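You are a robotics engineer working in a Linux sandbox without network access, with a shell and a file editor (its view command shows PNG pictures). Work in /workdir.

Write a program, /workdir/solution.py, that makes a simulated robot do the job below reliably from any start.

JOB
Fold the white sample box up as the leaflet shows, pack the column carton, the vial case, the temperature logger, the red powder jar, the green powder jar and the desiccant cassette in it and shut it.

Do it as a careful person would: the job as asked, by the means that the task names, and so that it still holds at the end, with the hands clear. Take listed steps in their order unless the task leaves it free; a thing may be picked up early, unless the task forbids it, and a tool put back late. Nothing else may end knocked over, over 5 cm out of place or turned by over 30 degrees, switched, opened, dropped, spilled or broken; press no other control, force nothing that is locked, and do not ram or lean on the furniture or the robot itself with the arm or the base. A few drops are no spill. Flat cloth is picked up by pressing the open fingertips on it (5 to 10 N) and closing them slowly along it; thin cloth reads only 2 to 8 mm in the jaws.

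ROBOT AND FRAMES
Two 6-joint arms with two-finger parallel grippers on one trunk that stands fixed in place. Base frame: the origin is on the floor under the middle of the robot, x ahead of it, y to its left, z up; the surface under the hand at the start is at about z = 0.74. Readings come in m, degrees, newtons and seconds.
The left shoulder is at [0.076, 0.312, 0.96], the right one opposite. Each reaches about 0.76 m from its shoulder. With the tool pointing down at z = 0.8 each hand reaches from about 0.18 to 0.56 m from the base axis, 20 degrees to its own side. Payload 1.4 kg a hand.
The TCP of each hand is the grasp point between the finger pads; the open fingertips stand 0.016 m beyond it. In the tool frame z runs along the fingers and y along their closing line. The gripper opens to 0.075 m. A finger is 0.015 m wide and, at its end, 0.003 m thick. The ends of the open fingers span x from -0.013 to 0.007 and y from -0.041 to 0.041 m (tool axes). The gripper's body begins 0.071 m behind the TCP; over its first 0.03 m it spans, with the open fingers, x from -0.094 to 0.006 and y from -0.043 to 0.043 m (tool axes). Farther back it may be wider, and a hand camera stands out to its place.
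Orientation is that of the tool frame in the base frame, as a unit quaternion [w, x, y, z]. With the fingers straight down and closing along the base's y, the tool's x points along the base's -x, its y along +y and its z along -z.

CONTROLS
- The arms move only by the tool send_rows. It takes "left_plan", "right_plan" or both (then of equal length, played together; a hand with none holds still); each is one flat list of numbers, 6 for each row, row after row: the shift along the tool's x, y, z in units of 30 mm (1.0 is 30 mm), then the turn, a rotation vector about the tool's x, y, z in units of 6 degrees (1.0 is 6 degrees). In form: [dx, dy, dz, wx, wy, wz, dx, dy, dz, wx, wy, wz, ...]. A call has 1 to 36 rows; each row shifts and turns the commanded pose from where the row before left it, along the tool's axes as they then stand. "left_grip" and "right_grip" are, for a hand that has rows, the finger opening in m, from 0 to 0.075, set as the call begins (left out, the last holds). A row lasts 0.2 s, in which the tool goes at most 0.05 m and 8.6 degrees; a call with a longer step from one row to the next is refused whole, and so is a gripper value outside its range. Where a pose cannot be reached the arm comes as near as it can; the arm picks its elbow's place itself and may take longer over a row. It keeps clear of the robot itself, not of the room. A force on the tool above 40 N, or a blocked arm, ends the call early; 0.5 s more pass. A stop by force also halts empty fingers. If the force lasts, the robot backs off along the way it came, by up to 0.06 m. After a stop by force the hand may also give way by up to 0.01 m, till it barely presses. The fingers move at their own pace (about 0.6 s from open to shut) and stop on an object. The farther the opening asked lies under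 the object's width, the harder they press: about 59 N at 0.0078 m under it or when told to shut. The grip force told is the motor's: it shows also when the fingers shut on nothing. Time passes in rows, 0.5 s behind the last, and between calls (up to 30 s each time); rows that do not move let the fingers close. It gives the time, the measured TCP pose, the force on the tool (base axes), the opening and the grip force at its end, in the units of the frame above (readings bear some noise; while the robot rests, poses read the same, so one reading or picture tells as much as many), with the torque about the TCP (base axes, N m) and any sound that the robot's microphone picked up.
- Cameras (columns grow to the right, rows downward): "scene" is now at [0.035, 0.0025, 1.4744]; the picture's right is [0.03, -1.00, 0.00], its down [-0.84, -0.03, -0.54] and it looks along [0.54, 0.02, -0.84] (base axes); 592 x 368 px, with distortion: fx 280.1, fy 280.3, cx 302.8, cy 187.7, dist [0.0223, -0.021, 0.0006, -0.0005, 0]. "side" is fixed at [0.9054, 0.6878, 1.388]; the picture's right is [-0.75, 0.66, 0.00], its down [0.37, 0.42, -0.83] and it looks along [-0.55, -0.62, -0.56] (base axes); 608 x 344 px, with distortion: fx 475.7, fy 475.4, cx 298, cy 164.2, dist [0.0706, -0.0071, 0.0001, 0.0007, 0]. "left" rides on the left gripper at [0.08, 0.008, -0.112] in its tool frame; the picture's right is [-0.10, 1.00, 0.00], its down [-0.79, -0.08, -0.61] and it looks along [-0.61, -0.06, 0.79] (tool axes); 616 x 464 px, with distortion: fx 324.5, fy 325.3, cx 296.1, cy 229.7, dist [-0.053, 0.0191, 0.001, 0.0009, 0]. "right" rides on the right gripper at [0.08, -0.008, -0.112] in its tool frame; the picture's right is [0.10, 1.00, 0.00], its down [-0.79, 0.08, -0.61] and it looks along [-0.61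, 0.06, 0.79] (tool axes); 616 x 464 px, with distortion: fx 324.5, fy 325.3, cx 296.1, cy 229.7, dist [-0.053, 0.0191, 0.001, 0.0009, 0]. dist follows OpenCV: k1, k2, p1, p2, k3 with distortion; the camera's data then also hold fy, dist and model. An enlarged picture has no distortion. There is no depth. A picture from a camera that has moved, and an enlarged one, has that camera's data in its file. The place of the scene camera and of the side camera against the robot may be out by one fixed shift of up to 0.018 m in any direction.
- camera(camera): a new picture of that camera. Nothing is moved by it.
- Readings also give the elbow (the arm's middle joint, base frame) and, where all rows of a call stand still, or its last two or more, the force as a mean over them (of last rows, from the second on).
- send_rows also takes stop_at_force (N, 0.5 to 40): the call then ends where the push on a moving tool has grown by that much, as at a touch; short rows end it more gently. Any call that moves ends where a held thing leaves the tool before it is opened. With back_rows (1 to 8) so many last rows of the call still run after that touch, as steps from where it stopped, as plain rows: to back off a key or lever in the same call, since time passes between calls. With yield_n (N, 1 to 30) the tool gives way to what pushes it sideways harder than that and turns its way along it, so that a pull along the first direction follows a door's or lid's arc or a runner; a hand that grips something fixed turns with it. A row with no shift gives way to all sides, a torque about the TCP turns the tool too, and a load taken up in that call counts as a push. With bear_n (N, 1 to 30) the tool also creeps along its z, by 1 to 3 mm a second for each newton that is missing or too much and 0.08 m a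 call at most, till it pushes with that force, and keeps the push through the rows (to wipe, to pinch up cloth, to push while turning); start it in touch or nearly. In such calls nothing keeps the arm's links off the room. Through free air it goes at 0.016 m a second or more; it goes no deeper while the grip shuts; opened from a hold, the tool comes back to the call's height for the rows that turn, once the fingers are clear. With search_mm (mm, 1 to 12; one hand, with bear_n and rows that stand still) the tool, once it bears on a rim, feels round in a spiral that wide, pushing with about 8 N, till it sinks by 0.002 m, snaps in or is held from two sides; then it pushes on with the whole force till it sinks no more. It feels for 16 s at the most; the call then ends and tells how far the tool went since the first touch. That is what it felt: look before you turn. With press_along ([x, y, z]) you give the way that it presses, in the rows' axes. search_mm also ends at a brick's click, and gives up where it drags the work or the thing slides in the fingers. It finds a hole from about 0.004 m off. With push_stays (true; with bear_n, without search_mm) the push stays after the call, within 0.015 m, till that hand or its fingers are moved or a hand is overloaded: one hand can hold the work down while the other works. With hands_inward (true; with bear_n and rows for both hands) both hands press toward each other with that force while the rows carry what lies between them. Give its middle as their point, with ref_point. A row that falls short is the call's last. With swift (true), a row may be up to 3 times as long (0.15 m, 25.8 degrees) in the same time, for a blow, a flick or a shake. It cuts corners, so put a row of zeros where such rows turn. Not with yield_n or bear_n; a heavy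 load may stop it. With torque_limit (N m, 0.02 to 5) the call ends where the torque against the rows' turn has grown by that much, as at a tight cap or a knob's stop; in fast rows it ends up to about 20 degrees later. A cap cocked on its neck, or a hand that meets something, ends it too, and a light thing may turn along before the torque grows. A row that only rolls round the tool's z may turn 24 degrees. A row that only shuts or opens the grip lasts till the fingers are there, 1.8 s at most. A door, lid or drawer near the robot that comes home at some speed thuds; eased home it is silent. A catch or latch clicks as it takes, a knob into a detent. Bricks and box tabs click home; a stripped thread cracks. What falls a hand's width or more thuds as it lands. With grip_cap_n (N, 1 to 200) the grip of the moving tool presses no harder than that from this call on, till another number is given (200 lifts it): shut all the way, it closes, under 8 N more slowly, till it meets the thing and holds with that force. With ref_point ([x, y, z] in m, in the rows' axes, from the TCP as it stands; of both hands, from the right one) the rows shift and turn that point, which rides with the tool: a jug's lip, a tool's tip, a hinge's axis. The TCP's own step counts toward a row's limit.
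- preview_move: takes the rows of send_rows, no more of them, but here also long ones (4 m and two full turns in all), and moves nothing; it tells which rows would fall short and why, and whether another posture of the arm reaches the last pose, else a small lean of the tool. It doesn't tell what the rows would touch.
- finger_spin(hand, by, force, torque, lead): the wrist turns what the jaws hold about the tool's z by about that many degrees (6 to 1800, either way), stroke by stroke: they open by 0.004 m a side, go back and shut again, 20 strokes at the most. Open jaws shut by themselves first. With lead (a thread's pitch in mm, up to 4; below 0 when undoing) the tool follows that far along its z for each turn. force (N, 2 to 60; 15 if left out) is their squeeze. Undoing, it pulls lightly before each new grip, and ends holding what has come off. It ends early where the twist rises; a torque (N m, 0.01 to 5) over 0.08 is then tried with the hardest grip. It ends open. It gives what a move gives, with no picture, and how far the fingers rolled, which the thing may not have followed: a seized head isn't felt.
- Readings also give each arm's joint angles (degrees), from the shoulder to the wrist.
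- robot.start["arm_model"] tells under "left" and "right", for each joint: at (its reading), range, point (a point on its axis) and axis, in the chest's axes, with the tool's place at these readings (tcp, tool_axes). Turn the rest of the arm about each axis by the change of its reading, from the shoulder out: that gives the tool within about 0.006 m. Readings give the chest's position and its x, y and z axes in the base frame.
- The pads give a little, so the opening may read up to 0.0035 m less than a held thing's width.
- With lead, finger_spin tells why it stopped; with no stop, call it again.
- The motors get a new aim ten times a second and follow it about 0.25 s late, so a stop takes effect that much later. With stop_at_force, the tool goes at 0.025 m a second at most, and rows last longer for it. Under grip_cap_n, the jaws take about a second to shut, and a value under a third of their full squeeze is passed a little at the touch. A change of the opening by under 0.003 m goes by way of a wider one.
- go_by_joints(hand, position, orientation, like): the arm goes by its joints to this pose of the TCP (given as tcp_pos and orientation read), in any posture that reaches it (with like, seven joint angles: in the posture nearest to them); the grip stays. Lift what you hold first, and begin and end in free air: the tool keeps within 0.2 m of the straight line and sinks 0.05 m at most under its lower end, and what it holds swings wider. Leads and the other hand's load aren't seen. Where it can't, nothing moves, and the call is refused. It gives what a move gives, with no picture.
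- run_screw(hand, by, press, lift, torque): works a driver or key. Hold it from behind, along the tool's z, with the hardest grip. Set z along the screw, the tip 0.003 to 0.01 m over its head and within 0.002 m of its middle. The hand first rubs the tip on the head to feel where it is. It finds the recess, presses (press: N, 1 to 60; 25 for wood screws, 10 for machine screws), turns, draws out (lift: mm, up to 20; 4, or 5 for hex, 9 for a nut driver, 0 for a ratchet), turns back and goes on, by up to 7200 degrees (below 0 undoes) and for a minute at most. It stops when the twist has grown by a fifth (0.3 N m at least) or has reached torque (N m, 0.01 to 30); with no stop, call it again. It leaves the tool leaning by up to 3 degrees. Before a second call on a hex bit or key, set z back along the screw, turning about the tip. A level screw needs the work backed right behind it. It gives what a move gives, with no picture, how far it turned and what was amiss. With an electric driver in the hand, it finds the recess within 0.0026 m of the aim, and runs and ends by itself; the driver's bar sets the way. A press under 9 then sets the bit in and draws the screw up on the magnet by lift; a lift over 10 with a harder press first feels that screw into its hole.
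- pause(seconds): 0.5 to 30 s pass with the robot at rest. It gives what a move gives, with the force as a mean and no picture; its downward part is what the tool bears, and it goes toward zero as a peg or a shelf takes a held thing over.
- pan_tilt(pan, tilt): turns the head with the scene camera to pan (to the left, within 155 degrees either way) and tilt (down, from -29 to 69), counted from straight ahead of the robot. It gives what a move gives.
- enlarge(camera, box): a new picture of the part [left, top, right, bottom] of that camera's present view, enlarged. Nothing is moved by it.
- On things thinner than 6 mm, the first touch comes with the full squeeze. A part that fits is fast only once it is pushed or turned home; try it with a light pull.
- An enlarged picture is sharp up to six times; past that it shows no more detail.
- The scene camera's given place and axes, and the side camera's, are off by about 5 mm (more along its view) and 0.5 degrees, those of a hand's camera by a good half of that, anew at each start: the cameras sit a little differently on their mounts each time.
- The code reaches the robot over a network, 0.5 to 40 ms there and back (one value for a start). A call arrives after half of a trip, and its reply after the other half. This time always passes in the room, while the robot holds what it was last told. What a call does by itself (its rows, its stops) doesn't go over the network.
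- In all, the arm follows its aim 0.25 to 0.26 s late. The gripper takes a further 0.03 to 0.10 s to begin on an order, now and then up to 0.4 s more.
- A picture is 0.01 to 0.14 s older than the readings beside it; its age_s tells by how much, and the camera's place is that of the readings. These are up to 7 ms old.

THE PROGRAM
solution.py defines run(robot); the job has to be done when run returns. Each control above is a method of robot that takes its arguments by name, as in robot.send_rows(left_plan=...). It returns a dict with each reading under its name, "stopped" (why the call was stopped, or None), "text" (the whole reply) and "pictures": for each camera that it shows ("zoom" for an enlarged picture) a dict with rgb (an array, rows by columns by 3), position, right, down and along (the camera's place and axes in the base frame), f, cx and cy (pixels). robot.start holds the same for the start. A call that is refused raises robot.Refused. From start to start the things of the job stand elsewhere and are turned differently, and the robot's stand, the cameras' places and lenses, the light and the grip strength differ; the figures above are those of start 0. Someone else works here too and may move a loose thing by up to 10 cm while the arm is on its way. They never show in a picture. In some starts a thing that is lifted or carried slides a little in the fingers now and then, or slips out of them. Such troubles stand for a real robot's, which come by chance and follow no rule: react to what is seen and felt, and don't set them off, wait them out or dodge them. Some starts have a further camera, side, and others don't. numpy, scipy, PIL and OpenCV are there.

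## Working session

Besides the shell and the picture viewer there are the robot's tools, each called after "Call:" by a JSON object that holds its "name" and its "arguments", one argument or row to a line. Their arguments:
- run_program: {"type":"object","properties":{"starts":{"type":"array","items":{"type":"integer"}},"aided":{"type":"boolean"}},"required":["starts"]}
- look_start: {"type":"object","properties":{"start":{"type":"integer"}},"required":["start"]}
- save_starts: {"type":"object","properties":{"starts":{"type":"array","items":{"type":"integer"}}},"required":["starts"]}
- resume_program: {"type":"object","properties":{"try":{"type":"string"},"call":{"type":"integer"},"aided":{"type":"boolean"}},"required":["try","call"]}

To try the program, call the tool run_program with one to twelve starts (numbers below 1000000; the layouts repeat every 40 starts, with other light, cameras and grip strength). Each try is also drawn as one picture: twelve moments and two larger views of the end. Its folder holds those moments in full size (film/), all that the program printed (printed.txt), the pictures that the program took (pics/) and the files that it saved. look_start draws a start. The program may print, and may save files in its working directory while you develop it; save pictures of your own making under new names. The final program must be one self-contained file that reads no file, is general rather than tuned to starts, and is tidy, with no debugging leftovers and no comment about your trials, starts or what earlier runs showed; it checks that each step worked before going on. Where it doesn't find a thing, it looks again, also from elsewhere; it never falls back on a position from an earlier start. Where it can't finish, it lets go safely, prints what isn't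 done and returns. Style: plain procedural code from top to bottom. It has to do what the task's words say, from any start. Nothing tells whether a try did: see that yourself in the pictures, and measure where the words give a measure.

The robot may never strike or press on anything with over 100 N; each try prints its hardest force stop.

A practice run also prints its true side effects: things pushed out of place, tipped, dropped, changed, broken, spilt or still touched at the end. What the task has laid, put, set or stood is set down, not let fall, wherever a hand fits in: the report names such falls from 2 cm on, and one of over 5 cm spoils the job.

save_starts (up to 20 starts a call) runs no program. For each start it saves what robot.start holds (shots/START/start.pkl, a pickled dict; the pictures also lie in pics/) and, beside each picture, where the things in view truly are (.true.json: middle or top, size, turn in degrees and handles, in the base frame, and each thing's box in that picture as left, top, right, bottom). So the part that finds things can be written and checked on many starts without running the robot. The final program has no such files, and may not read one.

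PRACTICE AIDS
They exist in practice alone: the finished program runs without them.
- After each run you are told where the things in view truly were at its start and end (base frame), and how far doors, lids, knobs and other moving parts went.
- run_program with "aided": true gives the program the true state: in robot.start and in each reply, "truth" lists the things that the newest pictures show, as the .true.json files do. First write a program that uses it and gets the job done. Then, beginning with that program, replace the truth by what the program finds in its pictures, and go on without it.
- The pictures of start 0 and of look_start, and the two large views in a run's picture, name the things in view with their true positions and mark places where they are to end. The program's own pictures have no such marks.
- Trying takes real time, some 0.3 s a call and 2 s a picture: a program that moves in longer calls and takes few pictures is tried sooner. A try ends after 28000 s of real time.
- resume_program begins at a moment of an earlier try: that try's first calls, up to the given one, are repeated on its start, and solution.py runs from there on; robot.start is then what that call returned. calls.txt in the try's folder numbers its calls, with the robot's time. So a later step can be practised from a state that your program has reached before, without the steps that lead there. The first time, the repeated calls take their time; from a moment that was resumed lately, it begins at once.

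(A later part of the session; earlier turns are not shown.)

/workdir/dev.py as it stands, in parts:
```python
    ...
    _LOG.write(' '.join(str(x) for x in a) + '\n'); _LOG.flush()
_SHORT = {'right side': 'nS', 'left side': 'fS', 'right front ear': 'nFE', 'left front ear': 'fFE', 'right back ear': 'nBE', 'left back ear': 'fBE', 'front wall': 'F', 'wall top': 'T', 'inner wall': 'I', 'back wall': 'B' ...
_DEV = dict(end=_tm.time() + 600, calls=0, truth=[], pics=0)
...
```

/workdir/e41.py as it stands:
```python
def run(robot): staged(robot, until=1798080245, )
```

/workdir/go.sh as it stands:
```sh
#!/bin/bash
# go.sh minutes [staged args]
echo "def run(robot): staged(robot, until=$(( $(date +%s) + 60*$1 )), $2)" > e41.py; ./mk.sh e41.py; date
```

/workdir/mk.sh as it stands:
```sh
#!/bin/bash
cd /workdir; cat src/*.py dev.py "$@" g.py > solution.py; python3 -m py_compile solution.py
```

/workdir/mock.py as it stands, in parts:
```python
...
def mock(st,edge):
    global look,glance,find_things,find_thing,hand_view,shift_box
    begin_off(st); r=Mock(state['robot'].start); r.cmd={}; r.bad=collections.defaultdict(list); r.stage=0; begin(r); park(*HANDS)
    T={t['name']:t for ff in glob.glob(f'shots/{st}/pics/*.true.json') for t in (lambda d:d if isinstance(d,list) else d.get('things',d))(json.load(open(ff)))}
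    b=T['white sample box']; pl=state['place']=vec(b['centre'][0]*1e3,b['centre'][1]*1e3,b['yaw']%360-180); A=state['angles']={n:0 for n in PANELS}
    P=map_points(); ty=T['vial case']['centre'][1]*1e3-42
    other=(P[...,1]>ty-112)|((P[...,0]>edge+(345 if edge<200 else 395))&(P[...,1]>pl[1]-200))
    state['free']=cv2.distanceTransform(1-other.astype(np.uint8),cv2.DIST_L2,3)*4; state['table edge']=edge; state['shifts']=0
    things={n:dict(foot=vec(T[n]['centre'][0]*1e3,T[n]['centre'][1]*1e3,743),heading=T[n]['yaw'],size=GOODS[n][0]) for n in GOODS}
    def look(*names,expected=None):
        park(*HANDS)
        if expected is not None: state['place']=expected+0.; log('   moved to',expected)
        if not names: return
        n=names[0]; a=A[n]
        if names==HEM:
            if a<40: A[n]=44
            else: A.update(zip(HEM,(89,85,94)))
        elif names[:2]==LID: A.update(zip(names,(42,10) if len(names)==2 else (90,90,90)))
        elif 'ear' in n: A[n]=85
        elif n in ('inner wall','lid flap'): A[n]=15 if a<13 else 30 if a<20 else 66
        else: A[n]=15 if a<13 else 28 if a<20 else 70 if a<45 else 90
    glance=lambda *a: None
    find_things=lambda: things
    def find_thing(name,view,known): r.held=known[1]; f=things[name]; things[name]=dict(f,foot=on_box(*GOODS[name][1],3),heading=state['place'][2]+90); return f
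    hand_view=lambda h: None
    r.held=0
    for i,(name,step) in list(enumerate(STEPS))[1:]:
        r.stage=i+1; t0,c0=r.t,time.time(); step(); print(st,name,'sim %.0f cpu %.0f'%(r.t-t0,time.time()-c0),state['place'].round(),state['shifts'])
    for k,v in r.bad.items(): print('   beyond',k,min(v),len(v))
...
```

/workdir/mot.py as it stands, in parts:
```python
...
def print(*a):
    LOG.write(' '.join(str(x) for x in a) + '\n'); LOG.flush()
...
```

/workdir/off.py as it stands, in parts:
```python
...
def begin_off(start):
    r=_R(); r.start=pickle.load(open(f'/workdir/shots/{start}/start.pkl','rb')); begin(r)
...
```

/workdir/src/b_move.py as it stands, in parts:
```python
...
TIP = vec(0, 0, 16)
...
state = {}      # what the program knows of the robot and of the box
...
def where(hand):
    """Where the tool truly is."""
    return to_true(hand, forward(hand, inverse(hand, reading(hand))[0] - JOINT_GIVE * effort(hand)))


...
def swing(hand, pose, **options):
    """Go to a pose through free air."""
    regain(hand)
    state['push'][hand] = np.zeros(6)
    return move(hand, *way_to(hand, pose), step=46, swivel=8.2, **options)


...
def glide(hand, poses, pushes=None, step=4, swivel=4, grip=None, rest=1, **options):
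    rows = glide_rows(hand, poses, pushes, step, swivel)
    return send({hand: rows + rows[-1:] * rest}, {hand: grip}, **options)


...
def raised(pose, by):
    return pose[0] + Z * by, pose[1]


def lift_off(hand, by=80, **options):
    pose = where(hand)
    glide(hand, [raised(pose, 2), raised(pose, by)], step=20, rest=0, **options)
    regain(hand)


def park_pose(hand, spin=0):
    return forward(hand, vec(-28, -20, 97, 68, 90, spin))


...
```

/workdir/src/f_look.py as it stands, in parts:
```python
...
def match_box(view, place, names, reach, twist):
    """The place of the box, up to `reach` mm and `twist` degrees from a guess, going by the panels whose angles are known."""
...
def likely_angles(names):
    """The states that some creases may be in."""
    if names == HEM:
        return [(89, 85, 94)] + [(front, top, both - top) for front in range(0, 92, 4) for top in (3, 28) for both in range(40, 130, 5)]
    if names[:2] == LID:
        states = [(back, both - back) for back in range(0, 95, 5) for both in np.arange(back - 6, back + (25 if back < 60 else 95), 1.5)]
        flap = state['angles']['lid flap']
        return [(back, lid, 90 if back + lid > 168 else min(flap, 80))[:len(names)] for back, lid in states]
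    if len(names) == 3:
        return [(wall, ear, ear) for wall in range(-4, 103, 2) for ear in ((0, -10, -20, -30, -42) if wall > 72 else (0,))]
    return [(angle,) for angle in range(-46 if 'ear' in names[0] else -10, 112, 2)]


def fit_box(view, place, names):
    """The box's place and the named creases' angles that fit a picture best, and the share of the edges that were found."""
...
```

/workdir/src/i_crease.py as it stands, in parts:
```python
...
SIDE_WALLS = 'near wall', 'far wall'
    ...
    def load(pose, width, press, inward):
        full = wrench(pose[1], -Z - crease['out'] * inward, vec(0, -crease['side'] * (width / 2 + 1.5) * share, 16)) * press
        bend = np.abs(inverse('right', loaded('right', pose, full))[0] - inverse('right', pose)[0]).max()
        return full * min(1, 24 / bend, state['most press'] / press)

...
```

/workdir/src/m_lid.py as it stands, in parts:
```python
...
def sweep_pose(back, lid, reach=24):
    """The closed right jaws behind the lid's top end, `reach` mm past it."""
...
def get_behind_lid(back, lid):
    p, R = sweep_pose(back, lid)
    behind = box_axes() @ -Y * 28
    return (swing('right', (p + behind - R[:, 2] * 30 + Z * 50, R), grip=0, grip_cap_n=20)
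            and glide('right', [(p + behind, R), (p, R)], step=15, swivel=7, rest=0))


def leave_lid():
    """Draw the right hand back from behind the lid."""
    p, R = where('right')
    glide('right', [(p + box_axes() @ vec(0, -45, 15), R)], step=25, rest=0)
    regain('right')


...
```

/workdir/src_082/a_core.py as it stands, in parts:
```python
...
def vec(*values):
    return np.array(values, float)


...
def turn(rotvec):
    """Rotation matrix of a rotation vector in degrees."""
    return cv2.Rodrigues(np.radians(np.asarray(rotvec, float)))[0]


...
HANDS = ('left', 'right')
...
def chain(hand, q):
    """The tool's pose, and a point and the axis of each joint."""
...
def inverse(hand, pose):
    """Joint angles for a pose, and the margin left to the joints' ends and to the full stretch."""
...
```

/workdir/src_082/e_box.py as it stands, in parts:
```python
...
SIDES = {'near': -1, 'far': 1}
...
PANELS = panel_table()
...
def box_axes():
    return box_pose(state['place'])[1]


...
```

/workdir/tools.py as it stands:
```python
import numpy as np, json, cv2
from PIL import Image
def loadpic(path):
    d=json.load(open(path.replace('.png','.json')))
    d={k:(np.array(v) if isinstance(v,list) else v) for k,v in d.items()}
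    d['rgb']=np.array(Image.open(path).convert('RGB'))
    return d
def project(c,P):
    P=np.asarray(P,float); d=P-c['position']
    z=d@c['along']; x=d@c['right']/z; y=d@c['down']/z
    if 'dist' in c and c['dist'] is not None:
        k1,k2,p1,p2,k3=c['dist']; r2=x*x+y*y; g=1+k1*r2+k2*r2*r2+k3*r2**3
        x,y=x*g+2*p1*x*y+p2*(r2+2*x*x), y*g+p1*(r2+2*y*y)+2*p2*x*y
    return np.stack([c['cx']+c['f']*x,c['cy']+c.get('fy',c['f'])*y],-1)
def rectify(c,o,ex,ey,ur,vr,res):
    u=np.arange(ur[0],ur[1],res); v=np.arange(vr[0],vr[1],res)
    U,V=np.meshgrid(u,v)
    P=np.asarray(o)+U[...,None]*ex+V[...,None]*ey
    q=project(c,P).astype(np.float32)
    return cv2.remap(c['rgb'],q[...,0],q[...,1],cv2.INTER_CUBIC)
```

```bash
cd /workdir && sed -i "s/'ear' in names\[0\]/names[0].endswith(' ear')/" src/f_look.py && sed -i "s/elif 'ear' in n:/elif n.endswith(' ear'):/" mock.py && time python3 mock.py "((2,195),(4,308),(17,262),(12,195))"
```

```text
2 the side walls sim 209 cpu 8 [ 368. -228.  -16.] 1
2 the ears sim 100 cpu 1 [ 368. -228.  -16.] 1
2 the front wall sim 263 cpu 4 [ 368. -228.  -16.] 1
2 the lid's wings and flap sim 270 cpu 5 [ 380. -200.    0.] 2
2 the back wall sim 71 cpu 2 [ 356. -144.    8.] 3
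2 packing sim 154 cpu 2 [ 356. -144.    8.] 3
2 shutting the lid sim 52 cpu 1 [ 356. -144.    8.] 3
   beyond (4, 'left', 'lift_off', 'glide') -2 1
   beyond (6, 'right', 'swing', 'move') -11 3
   beyond (6, 'right', 'get_behind_lid', 'glide') -7 3
   beyond (8, 'right', 'swing', 'move') -2 2
4 the side walls sim 236 cpu 8 [ 392. -228.    8.] 2
4 the ears sim 119 cpu 23 [ 428. -256.    8.] 3
4 the front wall sim 276 cpu 4 [ 392. -200.    0.] 4
4 the lid's wings and flap sim 297 cpu 19 [ 392. -172.    0.] 6
4 the back wall sim 70 cpu 2 [ 380. -116.    8.] 7
4 packing sim 152 cpu 2 [ 380. -116.    8.] 7
4 shutting the lid sim 51 cpu 1 [ 380. -116.    8.] 7
   beyond (6, 'right', 'swing', 'move') -8 2
   beyond (6, 'right', 'get_behind_lid', 'glide') -4 2
17 the side walls sim 221 cpu 6 [ 416. -256.   -5.] 1
17 the ears sim 100 cpu 1 [ 416. -256.   -5.] 1
17 the front wall sim 276 cpu 4 [ 392. -200.    0.] 2
17 the lid's wings and flap sim 282 cpu 18 [ 380. -116.    8.] 3
17 the back wall sim 54 cpu 1 [ 380. -116.    8.] 3
17 packing sim 153 cpu 2 [ 380. -116.    8.] 3
17 shutting the lid sim 51 cpu 1 [ 380. -116.    8.] 3
   beyond (6, 'right', 'swing', 'move') -8 2
   beyond (6, 'right', 'get_behind_lid', 'glide') -4 2
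12 the side walls sim 196 cpu 3 [387. -58. -33.] 0
12 the ears sim 120 cpu 5 [ 380. -200.    0.] 1
12 the front wall sim 261 cpu 4 [ 380. -200.    0.] 1
12 the lid's wings and flap sim 250 cpu 4 [ 380. -200.    0.] 1
12 the back wall sim 71 cpu 2 [ 356. -144.    8.] 2
12 packing sim 158 cpu 2 [ 356. -144.    8.] 2
12 shutting the lid sim 52 cpu 1 [ 356. -144.    8.] 2
   beyond (6, 'right', 'swing', 'move') -11 3
   beyond (6, 'right', 'get_behind_lid', 'glide') -7 3
   beyond (8, 'right', 'swing', 'move') -2 2
real	2m18.031s
user	2m16.810s
sys	0m0.157s
```

```bash
cd /workdir && cat > t13.py <<'EOF'
exec(open('off.py').read())
begin_off(2)
state['angles']={n:0 for n in PANELS}; state['angles']['lid flap']=66
for pl in ((356,-144,8),(380,-116,8)):
    state['place']=vec(*pl)
    for bl in ((14,0),(30,5),(42,10),(60,14)):
        p,R=sweep_pose(*bl); b=box_axes()@-Y*28
        print(pl,bl)
        for t,pp in (('above',p+b-R[:,2]*30+Z*50),('z only',p+b+Z*50),('behind',p+b),('at',p)):
            q,m=inverse('right',(pp,R)); print('   ',t,q,round(m),(pp-vec(0,0,740)).round())
EOF
python3 t13.py
```

```text
(356, -144, 8) (14, 0)
    above [-39.3  65.7  45.5  98.4  53.1 -53.2] -10 [ 396. -483.  111.]
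    z only [-37.1  62.4  56.5  89.1  52.1 -50.7] -1 [ 398. -461.   90.]
    behind [-37.1  67.4  58.4  82.2  52.1 -50.7] 6 [ 398. -461.   40.]
    at [-34.5  61.8  69.6  74.8  50.9 -47.8] 13 [ 394. -434.   40.]
(356, -144, 8) (30, 5)
    above [-37.3  53.   53.9 100.   51.  -50.3] -12 [ 390. -454.  177.]
    z only [-34.9  50.   64.   91.2  50.  -47.4] -3 [ 393. -432.  156.]
    behind [-34.9  53.5  69.3  82.3  50.  -47.4] 6 [ 393. -432.  106.]
    at [-32.1  48.4  78.5  76.1  48.8 -44. ] 12 [ 389. -405.  106.]
(356, -144, 8) (42, 10)
    above [-34.6  35.5  71.8  90.   48.4 -42.9] -2 [ 381. -415.  221.]
    z only [-31.8  33.8  79.2  81.8  47.6 -39.1] 6 [ 387. -395.  199.]
    behind [-31.8  36.6  86.3  71.9  47.6 -39.1] 16 [ 387. -395.  149.]
    at [-28.5  32.1  93.4  66.4  46.9 -34.8] 22 [ 383. -367.  149.]
(356, -144, 8) (60, 14)
    above [-25.4  10.4  93.6  71.5  51.6 -25.2] 16 [ 366. -348.  260.]
    z only [-22.2  10.4  98.9  63.6  51.9 -21. ] 24 [ 376. -332.  237.]
    behind [-22.2  12.5 107.9  52.5  51.9 -21. ] 36 [ 376. -332.  187.]
    at [-17.8   8.9 112.4  48.2  52.6 -15.5] 40 [ 372. -304.  187.]
(380, -116, 8) (14, 0)
    above [-34.9  65.1  46.2  95.2  51.1 -48.2] -7 [ 420. -455.  111.]
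    z only [-32.6  62.2  56.4  86.1  50.1 -45.5] 2 [ 422. -433.   90.]
    behind [-32.6  67.2  58.4  79.1  50.1 -45.5] 9 [ 422. -433.   40.]
    at [-29.9  61.9  69.   71.7  49.  -42.3] 16 [ 418. -406.   40.]
(380, -116, 8) (30, 5)
    above [-32.7  52.8  53.9  96.7  49.  -44.8] -9 [ 414. -426.  177.]
    z only [-30.1  50.1  63.3  87.9  48.1 -41.6] 0 [ 417. -404.  156.]
    behind [-30.1  53.5  68.9  79.   48.1 -41.6] 9 [ 417. -404.  106.]
    at [-27.2  48.7  77.5  72.6  47.1 -37.9] 15 [ 413. -377.  106.]
(380, -116, 8) (42, 10)
    above [-29.5  35.4  71.6  85.8  47.1 -36.1] 2 [ 405. -387.  221.]
    z only [-26.6  34.   78.5  77.6  46.5 -32.3] 10 [ 411. -367.  199.]
    behind [-26.6  36.8  85.7  67.7  46.5 -32.3] 20 [ 411. -367.  149.]
    at [-23.2  32.7  92.2  62.   46.  -27.6] 26 [ 407. -339.  149.]
(380, -116, 8) (60, 14)
    above [-19.4  11.6  92.3  66.9  52.3 -17.5] 21 [ 390. -320.  260.]
    z only [-16.3  12.1  97.1  59.2  52.9 -13.7] 29 [ 400. -304.  237.]
    behind [-16.3  14.2 106.1  48.2  52.9 -13.7] 40 [ 400. -304.  187.]
    at [-11.9  11.2 110.   44.   53.9  -8.4] 44 [ 396. -276.  187.]
```

```bash
cd /workdir && python3 - <<'EOF'
def rep(a,b):
    global s
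    assert s.count(a)==1,(a,s.count(a)); s=s.replace(a,b)
p='src/b_move.py'; s=open(p).read()
rep('''def lift_off(hand, by=80, **options):
    pose = where(hand)
    glide(hand, [raised(pose, 2), raised(pose, by)], step=20, rest=0, **options)
''','''def eased(hand, pose):
    """A pose, tilted about the fingertips if the wrist would be at the end of its range."""
    for _ in range(5):
        q = inverse(hand, pose)[0]
        R = turn(-chain(hand, q)[2][3] * max(q[3] - 82, 0) * 0.5) @ pose[1]
        pose = pose[0] + (pose[1] - R) @ TIP, R
    return pose


def lift_off(hand, by=80, **options):
    pose = where(hand)
    glide(hand, [raised(pose, 2), eased(hand, raised(pose, by))], step=20, rest=0, **options)
''')
open(p,'w').write(s)
p='src/m_lid.py'; s=open(p).read()
rep("""swing('right', (p + behind - R[:, 2] * 30 + Z * 50, R), grip=0""","""swing('right', eased('right', (p + behind - R[:, 2] * 30 + Z * 50, R)), grip=0""")
rep("""[(p + behind, R), (p, R)]""","""[eased('right', (p + behind, R)), (p, R)]""")
rep("""[(p + box_axes() @ vec(0, -45, 15), R)], step=25""","""[eased('right', (p + box_axes() @ vec(0, -45, 15), R))], step=25""")
open(p,'w').write(s)
EOF
time python3 mock.py "((2,195),)"; sed -n 1,208p src/d_blank.py | grep -n "log(\|trace"
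```

```text
2 the side walls sim 209 cpu 8 [ 368. -228.  -16.] 1
2 the ears sim 100 cpu 1 [ 368. -228.  -16.] 1
2 the front wall sim 263 cpu 4 [ 368. -228.  -16.] 1
2 the lid's wings and flap sim 270 cpu 5 [ 380. -200.    0.] 2
2 the back wall sim 71 cpu 2 [ 356. -144.    8.] 3
2 packing sim 154 cpu 2 [ 356. -144.    8.] 3
2 shutting the lid sim 51 cpu 1 [ 356. -144.    8.] 3
40:    flat = cv2.GaussianBlur(np.log(np.maximum(flat, 70)), (0, 0), 1.2)
178:    slope = np.stack(np.gradient(cv2.GaussianBlur(np.log(view['gray'] + 10), (0, 0), 3))[::-1], -1)
real	0m24.219s
user	0m24.186s
sys	0m0.070s
```

```bash
cd /workdir && cat t10.py; cat t11.py; ls runs/082_start2/looks | tr '\n' ' '; tail -32 runs/082_start2/log.txt | cut -c1-120
```

```text
from off import *
import sys,time
begin_off(17)
for h in HANDS:
    p,R=park_pose(h); q=Rotation.from_matrix(R).as_quat(); state['reply'][h+'_tcp_pos']=p/1000; state['reply'][h+'_orientation']=np.roll(q,1); state['command'][h]=p,R
for st in sys.argv[1:]:
    out=[]; A=dict.fromkeys(PANELS,0.); t=time.time()
    for f in sorted(glob.glob(f'runs/082_start{st}/looks/0*.pkl')):
        L=pickle.load(open(f,'rb')); names=L['names']
        if not names: continue
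        if names[0] in ('inner wall','front wall'): break
        state['angles']=A; state['place']=L['place']
        if names[0].endswith('wall'): sd=names[0].split()[0]; names=(names[0],sd+' front ear',sd+' back ear')
        if names[0].endswith('wall') and L['angles'][names[0]]<55: A[names[0]]=L['angles'][names[0]]; continue
        pl,A,sh=fit_box(L['view'],L['found'],names)
        T={x['name'][17:]:x['now'] for x in L['truth'] if 'now' in x}
        tn=lambda n:n.replace('near','right').replace('far','left').replace(' wall',' side')
        out.append('%s%s %.2f'%(names[0][0]+names[0].split()[1][0],'/'.join('%.0f'%A[n]+('(%.0f)'%T[tn(n)] if tn(n) in T else '') for n in names)+('' if len(names)>1 else ' w%.0f,%.0f'%(A['near wall'],A['far wall'])),sh))
    print(st,' | '.join(out),round(time.time()-t))
from off import *
begin_off(17)
for h in HANDS:
    p,R=park_pose(h); q=Rotation.from_matrix(R).as_quat(); state['reply'][h+'_tcp_pos']=p/1000; state['reply'][h+'_orientation']=np.roll(q,1); state['command'][h]=p,R
def draw(view,place,A,box,sc=4):
    P,ac,w,dk=box_edges(view,place,A); px=project(view,P); x0,y0,x1,y1=box
    im=cv2.resize(view['rgb'][y0:y1,x0:x1],None,fx=sc,fy=sc,interpolation=cv2.INTER_CUBIC)
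    for q,d,ww in zip((px-(x0,y0)+0.5)*sc-0.5,dk,w): dots(im,[q],(255,0,0) if d else (0,0,255),1)
    return im
if __name__=='__main__':
  ims=[]
  for f,true in (('082_start0/looks/%s',81),('082_start11/looks/0103.pkl',84)):
    if '%s' in f: f=[x for x in sorted(glob.glob('runs/082_start0/looks/0*')) if round(pickle.load(open(x,'rb'))['angles']['near wall'])==66][0][5:]
    L=pickle.load(open('runs/'+f,'rb')); v=L['view']; state['place']=L['found']; state['angles']=A=dict(L['angles'])
    px=project(v,panel_corners('near front ear')).mean(0).astype(int); box=(max(px[0]-50,0),px[1]-30,px[0]+110,px[1]+40)
    ims.append(cv2.resize(v['rgb'][box[1]:box[3],box[0]:box[2]],None,fx=4,fy=4,interpolation=cv2.INTER_CUBIC))
    ims.append(draw(v,L['found'],A,box)); ims.append(draw(v,L['found'],{**A,'near wall':true},box))
    sh=slopes(v,0.8); print([(a,round(evidence(v,sh,box_edges(v,L['found'],{**A,'near wall':a}))[0])) for a in range(60,92,2)])
  grid([ims[i] for i in (0,3,1,4,2,5)],2)
0041.pkl 0053.pkl 0062.pkl 0074.pkl 0087.pkl 0099.pkl 0111.pkl 0123.pkl 0135.pkl 0149.pkl 0162.pkl 0174.pkl 0186.pkl 0198.pkl 0208.pkl 0218.pkl 0228.pkl 0238.pkl 0248.pkl 0260.pkl 0272.pkl 0284.pkl 0297.pkl 0309.pkl 0322.pkl 0332.pkl 0344.pkl 0356.pkl 0395.pkl 0405.pkl 0417.pkl 0429.pkl 0442.pkl #373 goal 0,1 at 72,35 roll14 F [  0.   0. -13.] o18 g51 F=90 T=24 I=122 nS=86 fS=85 nFE=90 fFE=90 [ 1.  0. -0.]
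#375 goal 78,34 at 80,32 roll3 F [-2. -0. -3.] o8 g51 F=91 T=57 I=122 nS=88 fS=88 nFE=90 fFE=90 [14. -4. -0.]
#376 goal 74,32 at 77,28 roll1 F [-1.  0. -2.] o22 g2 F=88 T=43 I=108 nS=88 fS=88 nFE=89 fFE=89 [ 8.  8. -0.]
#377 goal 74,14 at 83,2 roll0 F [-1.  0. -7.] o22 g1 F=90 T=46 I=117 nS=88 fS=87 nFE=90 fFE=90 [ 7. 15. -0.]
#378 goal 79,14 at 89,2 roll-1 F [-1. -1. -5.] o9 g42 F=91 T=58 I=122 nS=88 fS=88 nFE=90 fFE=90 [ 8.  9. -0.]
#385 goal 0,29 at 89,3 roll-1 F [-0. -0. -1.] o9 g8 F=90 T=67 I=112 nS=88 fS=88 nFE=90 fFE=90 [8. 8. 1.]
#386 goal 15,0 at 86,3 roll-1 F [-0. -0. -0.] o15 g0 F=90 T=70 I=108 nS=88 fS=88 nFE=90 fFE=90 [8. 8. 1.]
#387 goal 26,0 at 82,5 roll-1 F [-0. -1. -2.] o26 g0 F=90 T=70 I=108 nS=88 fS=88 nFE=90 fFE=90 [8. 8. 1.]
#388 goal 0,0 at 89,3 roll-1 F [-0. -0. -0.] o9 g34 F=90 T=71 I=109 nS=88 fS=88 nFE=90 fFE=90 [8. 8. 1.]
  #389 TEXT ['heard: click, click']
  look #395 t895 F=90 T=85 I=94 () [ 393. -206.   -9.] 0.25 
CHECKPOINT s4_395 t 895.4
   real 1836 cpu 67
  make room 2 [ 392. -200.    0.] 13
  look #405 t920  () [ 396. -200.   -1.] 0.23 
-- near wing side -1 a0 room 13 P25
     firm d14 o56 r-2 f26 nW=0 b1
     roll d13 o34 r15 f24 nW=4 b0
     roll d13 o0 r31 f22 nW=4 b1
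  look #417 t941 nW=3 (nW=4) [ 398. -200.   -1.] 0.24 ERR [ 3.   0.2 -0.9]
-- near wing side -1 a3 room 12 P25
     firm d20 o64 r-2 f28 nW=4 b2
     roll d19 o61 r16 f28 nW=33 b2
     roll d15 o52 r35 f25 nW=60 b2
  look #429 t962 nW=26 (nW=28) [ 399. -200.   -1.] 0.24 ERR [ 3.   0.2 -1. ]
-- near wing side -1 a26 room 12 P25
     roll d28 o58 r16 f24 nW=65 b2
     roll d28 o38 r30 f24 nW=106 b2
     draw d28 o22 r30 f21 nW=139 b2
  look #442 t987 nW=78 (nW=80) [ 399. -200.   -1.] 0.22 ERR [ 3.   0.5 -1.1]
-- near wing side -1 a78 room 12 P25
TIMEOUT in the lid's wings and flap
```

```bash
cd /workdir && cat > t14.py <<'EOF'
from off import *
import sys,time
begin_off(17)
for h in HANDS:
    p,R=park_pose(h); q=Rotation.from_matrix(R).as_quat(); state['reply'][h+'_tcp_pos']=p/1000; state['reply'][h+'_orientation']=np.roll(q,1); state['command'][h]=p,R
run=sys.argv[1]
tn=lambda n:n.replace('near','right').replace('far','left').replace('right wall','right side').replace('left wall','left side').replace(' wing',' lid wing')
for st in sys.argv[2:]:
    out=[]; t=time.time(); go=False
    for f in sorted(glob.glob(f'runs/{run}_start{st}/looks/0*.pkl')):
        L=pickle.load(open(f,'rb')); names=L['names']
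        go=go or (names and names[0] in ('inner wall',))
        if not go: continue
        state['angles']=dict(L['before']); state['place']=L['place']
        if L['before']['front wall']>85: state['angles'].update({**dict.fromkeys(SIDE_WALLS, 89), **{side + ' front ear': 90 for side in SIDES}})
        pl,A,sh=fit_box(L['view'],match_box(L['view'],L['place'],names,32,6),names)
        T={x['name'][17:]:x['now'] for x in L['truth'] if 'now' in x}
        b=[x for x in L['truth'] if x['name']=='white sample box'][0]; tp=vec(b['centre'][0]*1e3,b['centre'][1]*1e3,b['yaw']%360-180)
        out.append('%s %s old %s w%.0f,%.0f %.2f %s'%(f[-8:-4],' '.join(n[:7]+'=%.0f'%A[n]+('(%.0f)'%T[tn(n)] if tn(n) in T else '') for n in names),[round(L['angles'][n]) for n in names],A['near wall'],A['far wall'],sh,(pl-tp).round()))
    print(st,'\n   '.join(out),round(time.time()-t))
EOF
python3 t14.py 082 2 7 4
```

```text
2 0260 inner w=10 old [10] w84,84 0.39 [-0.  1.  0.]
   0272 inner w=22 old [22] w84,84 0.38 [-0.  0.  0.]
   0284 inner w=32 old [34] w84,84 0.38 [0. 1. 0.]
   0297 inner w=66 old [66] w84,84 0.38 [-0.  1.  0.]
   0309 front w=14 old [14] w84,84 0.38 [-0.  1. -1.]
   0322 front w=26 old [26] w84,84 0.39 [-0.  0.  0.]
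   0332  old [] w82,83 0.38 [-1.  2. -0.]
   0344 front w=32 wall to=28 inner w=42 old [36, 5, 61] w82,82 0.39 [-0.  1. -1.]
   0356 front w=44 wall to=29 inner w=32 old [44, 28, 33] w81,81 0.39 [-0.  1.  0.]
   0395 front w=90 wall to=89 inner w=94 old [90, 85, 94] w92,85 0.31 [-4.  2.  0.]
   0405  old [] w89,89 0.37 [-1.  0. -0.]
   0417 near wi=4(4) old [3] w89,89 0.37 [-0.  0. -0.]
   0429 near wi=25(28) old [26] w89,88 0.37 [-0.  0. -0.]
   0442 near wi=79(80) old [78] w88,89 0.37 [ 0.  0. -1.] 28
7 0287 inner w=11 old [12] w79,83 0.44 [-0.  2. -0.]
   0299 inner w=20 old [22] w80,82 0.42 [-1.  2. -0.]
   0313 inner w=66 old [66] w80,82 0.42 [-0.  2. -0.]
   0325 front w=16 old [18] w80,82 0.42 [-0.  2. -0.]
   0335  old [] w78,82 0.36 [-0.  2.  1.]
   0346 front w=20 wall to=2 inner w=62 old [20, 2, 62] w78,82 0.41 [-1.  1. -0.]
   0355  old [] w78,82 0.41 [-1.  1.  0.]
   0367 front w=32 wall to=2 inner w=59 old [34, 4, 52] w78,79 0.38 [-1.  2.  0.]
   0377  old [] w79,78 0.39 [-1.  1.  0.]
   0389 front w=45 wall to=2 inner w=56 old [44, 4, 57] w78,78 0.42 [-2.  1.  0.]
   0412 front w=48 wall to=28 inner w=32 old [45, 28, 36] w80,82 0.41 [-0.  2.  1.]
   0423  old [] w72,82 0.37 [ 0.  1. -0.]
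   0424  old [] w74,79 0.30 [-2.  2.  0.]
   0443 front w=44 wall to=28 inner w=32 old [46, 3, 57] w62,82 0.42 [ 0.  2. -1.] 33
4 0295 inner w=14 old [14] w78,84 0.43 [-1. -2. -1.]
   0309 inner w=26 old [27] w77,86 0.42 [-2. -2. -1.]
   0322 inner w=64 old [64] w78,86 0.40 [-2. -2. -0.]
   0333 inner w=65 old [65] w78,86 0.40 [-2. -2. -0.]
   0345 inner w=65 old [66] w78,86 0.39 [-2. -2.  0.]
   0357 front w=15 old [16] w78,86 0.42 [-1. -2.  0.]
   0370 front w=25 old [26] w77,86 0.42 [-2. -3.  0.]
   0380  old [] w77,86 0.37 [-0. -2.  0.]
   0391 front w=28 wall to=28 inner w=27 old [24, 28, 34] w78,85 0.38 [-1. -2. -0.]
   0403 front w=33 wall to=2 inner w=62 old [33, 2, 62] w76,86 0.39 [-0. -2. -0.]
   0413  old [] w77,86 0.38 [ 0. -2.  0.] 20
```

```bash
cd /workdir && ./go.sh 60 ''
```

```text
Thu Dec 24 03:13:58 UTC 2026
```

Call:
{"name": "run_program", "arguments": {
  "starts": [0,1,3,4,5,6,8,9,11,12,15,17],
  "aided": true
}}

```text
start 0: the program ran to its end; ended at 389 s after 146 calls; force stops 0; side effects: sample box on the floor; picture: runs/083_start0/film.png
truly, at the start (base frame, m): white sample box middle [0.489, -0.189, 0.741], turned 173.0 degrees; column carton middle [0.602, 0.15, 0.754], turned -91.0 degrees; white sample box inside top [0.489, -0.191, 0.743], turned 173.0 degrees; vial case middle [0.535, 0.197, 0.754], turned -100.0 degrees; temperature logger middle [0.528, 0.103, 0.752], turned -14.0 degrees; red powder jar middle [0.463, 0.209, 0.754], turned -94.0 degrees; green powder jar middle [0.457, 0.11, 0.754], turned -94.0 degrees; desiccant cassette middle [0.402, 0.163, 0.753], turned -99.0 degrees; white sample box right side middle [0.365, -0.173, 0.741], turned to 0.0 degrees (shut 90.0, open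 0.0); white sample box right front ear middle [0.379, -0.061, 0.741], turned to -0.0 degrees (shut 90.0, open 0.0); white sample box right back ear middle [0.351, -0.282, 0.741], turned to 0.0 degrees (shut 90.0, open 0.0); white sample box front wall middle [0.504, -0.079, 0.741], turned to -0.0 degrees (shut 90.0, open 0.0); white sample box wall top middle [0.507, -0.052, 0.741], turned to -0.0 degrees (shut 90.0, open 0.0); white sample box inner wall middle [0.511, -0.025, 0.741], turned to -0.0 degrees (shut 90.0, open 0.0); white sample box back wall middle [0.475, -0.299, 0.741], turned to -0.0 degrees (shut 90.0, open 0.0); white sample box right lid wing middle [0.346, -0.392, 0.741], turned to 0.0 degrees (shut 90.0, open 0.0)
truly, at the end (base frame, m): white sample box middle [0.342, 0.004, 0.091], turned 178.0 degrees; column carton middle [0.602, 0.15, 0.754], turned -91.0 degrees; vial case middle [0.535, 0.197, 0.754], turned -100.0 degrees; temperature logger middle [0.528, 0.103, 0.752], turned -14.0 degrees; red powder jar middle [0.463, 0.209, 0.754], turned -94.0 degrees; green powder jar middle [0.457, 0.11, 0.754], turned -94.0 degrees; desiccant cassette middle [0.402, 0.163, 0.753], turned -99.0 degrees
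truly, parts that move: white sample box right side turns from 90 (shut) to 0 (open) degrees: 0 at the start, 0 to 0.1 on the way, 0.1 at the end; white sample box right front ear turns from 90 (shut) to 0 (open) degrees: -0 at the start, -0 to -0 on the way, -0 at the end; white sample box right back ear turns from 90 (shut) to 0 (open) degrees: 0 at the start, 0 to 0.1 on the way, 0.1 at the end; white sample box front wall turns from 90 (shut) to 0 (open) degrees: -0 at the start, -0 to -0 on the way, 0 at the end; white sample box wall top turns from 90 (shut) to 0 (open) degrees: -0 at the start, -0 to -0 on the way, 0 at the end; white sample box inner wall turns from 90 (shut) to 0 (open) degrees: -0 at the start, -0 to -0 on the way, -0 at the end; white sample box back wall turns from 90 (shut) to 0 (open) degrees: -0 at the start, -0 to 0.1 on the way, -0 at the end; white sample box right lid wing turns from 90 (shut) to 0 (open) degrees: 0 at the start, 0 to 0 on the way, 0 at the end
DONE

start 1: the program ran to its end; ended at 1548 s after 737 calls; force stops 1, the hardest at 40 N; side effects: good vials is still touched; picture: runs/083_start1/film.png
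truly, at the start (base frame, m): white sample box middle [0.371, -0.174, 0.741], turned 164.0 degrees; column carton middle [0.503, 0.162, 0.754], turned -82.0 degrees; white sample box inside top [0.371, -0.176, 0.743], turned 164.0 degrees; vial case middle [0.43, 0.198, 0.754], turned -91.0 degrees; temperature logger middle [0.438, 0.105, 0.752], turned -5.0 degrees; red powder jar middle [0.358, 0.2, 0.754], turned -85.0 degrees; green powder jar middle [0.366, 0.101, 0.754], turned -85.0 degrees; desiccant cassette middle [0.304, 0.146, 0.753], turned -90.0 degrees; steel sample tray middle [0.404, 0.154, 0.746], turned -85.0 degrees; white sample box right front ear middle [0.28, -0.032, 0.741], turned to -0.0 degrees (shut 90.0, open 0.0); white sample box right side middle [0.25, -0.141, 0.741], turned to 0.0 degrees (shut 90.0, open 0.0); white sample box front wall middle [0.401, -0.067, 0.741], turned to -0.0 degrees (shut 90.0, open 0.0); white sample box wall top middle [0.408, -0.041, 0.741], turned to -0.0 degrees (shut 90.0, open 0.0); white sample box inner wall middle [0.415, -0.015, 0.741], turned to -0.0 degrees (shut 90.0, open 0.0); white sample box right back ear middle [0.221, -0.247, 0.741], turned to 0.0 degrees (shut 90.0, open 0.0); white sample box back wall middle [0.341, -0.281, 0.741], turned to -0.0 degrees (shut 90.0, open 0.0)
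truly, at the end (base frame, m): white sample box middle [0.344, -0.158, 0.741], turned -168.0 degrees; column carton middle [0.408, -0.139, 0.753], turned -79.0 degrees; white sample box inside top [0.344, -0.159, 0.743], turned -168.0 degrees; vial case middle [0.37, -0.192, 0.775], turned -80.0 degrees; temperature logger middle [0.438, 0.105, 0.752], turned -5.0 degrees; red powder jar middle [0.358, 0.201, 0.754], turned -85.0 degrees; green powder jar middle [0.366, 0.101, 0.754], turned -85.0 degrees; desiccant cassette middle [0.304, 0.146, 0.753], turned -90.0 degrees; white sample box back wall middle [0.366, -0.261, 0.757], turned to 39.5 degrees (shut 90.0, open 0.0); white sample box left back ear middle [0.445, -0.223, 0.774], turned to 86.3 degrees (shut 90.0, open 0.0); white sample box left side middle [0.452, -0.135, 0.764], turned to 68.1 degrees (shut 90.0, open 0.0); white sample box right back ear middle [0.283, -0.258, 0.771], turned to 84.5 degrees (shut 90.0, open 0.0); white sample box right side middle [0.239, -0.18, 0.765], turned to 77.4 degrees (shut 90.0, open 0.0); white sample box left front ear middle [0.408, -0.057, 0.775], turned to 86.3 degrees (shut 90.0, open 0.0); white sample box front wall middle [0.323, -0.058, 0.761], turned to 52.5 degrees (shut 90.0, open 0.0); white sample box inner wall middle [0.322, -0.055, 0.806], turned to 53.8 degrees (shut 90.0, open 0.0)
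truly, parts that move: white sample box right front ear turns from 90 (shut) to 0 (open) degrees: -0 at the start, -27.9 to 146.9 on the way, 84.7 at the end; white sample box right side turns from 90 (shut) to 0 (open) degrees: 0 at the start, 0 to 146.4 on the way, 77.4 at the end; white sample box front wall turns from 90 (shut) to 0 (open) degrees: -0 at the start, -0.2 to 92.5 on the way, 52.5 at the end; white sample box wall top turns from 90 (shut) to 0 (open) degrees: -0 at the start, -0.1 to 34.3 on the way, 16.6 at the end; white sample box inner wall turns from 90 (shut) to 0 (open) degrees: -0 at the start, -0.1 to 96.1 on the way, 53.8 at the end; white sample box right back ear turns from 90 (shut) to 0 (open) degrees: 0 at the start, -27.9 to 145.5 on the way, 84.5 at the end; white sample box back wall turns from 90 (shut) to 0 (open) degrees: -0 at the start, -0.4 to 94.4 on the way, 39.5 at the end; white sample box lid turns from 90 (shut) to 0 (open) degrees: -0 at the start, -0.9 to 13.6 on the way, -0.7 at the end

start 3: the program ran to its end; ended at 1490 s after 694 calls; force stops 4, the hardest at 40 N; side effects: none; picture: runs/083_start3/film.png
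truly, at the start (base frame, m): white sample box middle [0.431, -0.24, 0.741], turned -178.0 degrees; column carton middle [0.526, 0.111, 0.754], turned -82.0 degrees; white sample box inside top [0.431, -0.242, 0.743], turned -178.0 degrees; vial case middle [0.452, 0.146, 0.754], turned -91.0 degrees; temperature logger middle [0.461, 0.053, 0.752], turned -5.0 degrees; red powder jar middle [0.38, 0.148, 0.754], turned -85.0 degrees; green powder jar middle [0.389, 0.048, 0.754], turned -85.0 degrees; desiccant cassette middle [0.326, 0.093, 0.753], turned -90.0 degrees; white sample box right front ear middle [0.302, -0.131, 0.741], turned to -0.0 degrees (shut 90.0, open 0.0); white sample box front wall middle [0.428, -0.129, 0.741], turned to -0.0 degrees (shut 90.0, open 0.0); white sample box wall top middle [0.427, -0.102, 0.741], turned to -0.0 degrees (shut 90.0, open 0.0); white sample box right side middle [0.305, -0.243, 0.741], turned to 0.0 degrees (shut 90.0, open 0.0); white sample box inner wall middle [0.426, -0.075, 0.741], turned to -0.0 degrees (shut 90.0, open 0.0); steel sample tray middle [0.426, 0.102, 0.746], turned -85.0 degrees; white sample box right back ear middle [0.309, -0.354, 0.741], turned to 0.0 degrees (shut 90.0, open 0.0); white sample box left front ear middle [0.553, -0.124, 0.741], turned to -0.0 degrees (shut 90.0, open 0.0)
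truly, at the end (base frame, m): white sample box middle [0.365, -0.227, 0.742], turned 171.0 degrees; column carton middle [0.526, 0.111, 0.754], turned -82.0 degrees; white sample box inside top [0.364, -0.228, 0.743], turned 171.0 degrees; vial case middle [0.452, 0.146, 0.754], turned -91.0 degrees; temperature logger middle [0.461, 0.053, 0.752], turned -5.0 degrees; red powder jar middle [0.38, 0.148, 0.754], turned -85.0 degrees; green powder jar middle [0.389, 0.048, 0.754], turned -85.0 degrees; desiccant cassette middle [0.326, 0.093, 0.753], turned -90.0 degrees; white sample box right back ear middle [0.273, -0.299, 0.77], turned to 84.6 degrees (shut 90.0, open 0.0); white sample box left back ear middle [0.43, -0.324, 0.77], turned to 84.8 degrees (shut 90.0, open 0.0); white sample box lid middle [0.332, -0.441, 0.741], turned to 0.0 degrees (shut 90.0, open 0.0); white sample box back wall middle [0.348, -0.336, 0.742], turned to -0.0 degrees (shut 90.0, open 0.0); white sample box right lid wing middle [0.217, -0.426, 0.742], turned to 0.1 degrees (shut 90.0, open 0.0); white sample box lid flap middle [0.316, -0.54, 0.742], turned to 0.0 degrees (shut 90.0, open 0.0); white sample box right side middle [0.26, -0.211, 0.765], turned to 79.1 degrees (shut 90.0, open 0.0); white sample box left lid wing middle [0.445, -0.461, 0.742], turned to 0.5 degrees (shut 90.0, open 0.0)
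truly, parts that move: white sample box right front ear turns from 90 (shut) to 0 (open) degrees: -0 at the start, -40.1 to 144.9 on the way, 84.1 at the end; white sample box front wall turns from 90 (shut) to 0 (open) degrees: -0 at the start, -0.3 to 92.6 on the way, 53.3 at the end; white sample box wall top turns from 90 (shut) to 0 (open) degrees: -0 at the start, -0.6 to 10.6 on the way, 1.5 at the end; white sample box right side turns from 90 (shut) to 0 (open) degrees: 0 at the start, 0 to 149.7 on the way, 79.1 at the end; white sample box inner wall turns from 90 (shut) to 0 (open) degrees: -0 at the start, -0.1 to 111.5 on the way, 65.3 at the end; white sample box right back ear turns from 90 (shut) to 0 (open) degrees: 0 at the start, -40.1 to 148 on the way, 84.6 at the end; white sample box left front ear turns from 90 (shut) to 0 (open) degrees: -0 at the start, -34.7 to 146.4 on the way, 85 at the end; white sample box right lid wing turns from 90 (shut) to 0 (open) degrees: 0 at the start, 0 to 0.1 on the way, 0.1 at the end

start 4: the program ran to its end; ended at 1568 s after 701 calls; force stops 1, the hardest at 40 N; side effects: none; picture: runs/083_start4/film.png
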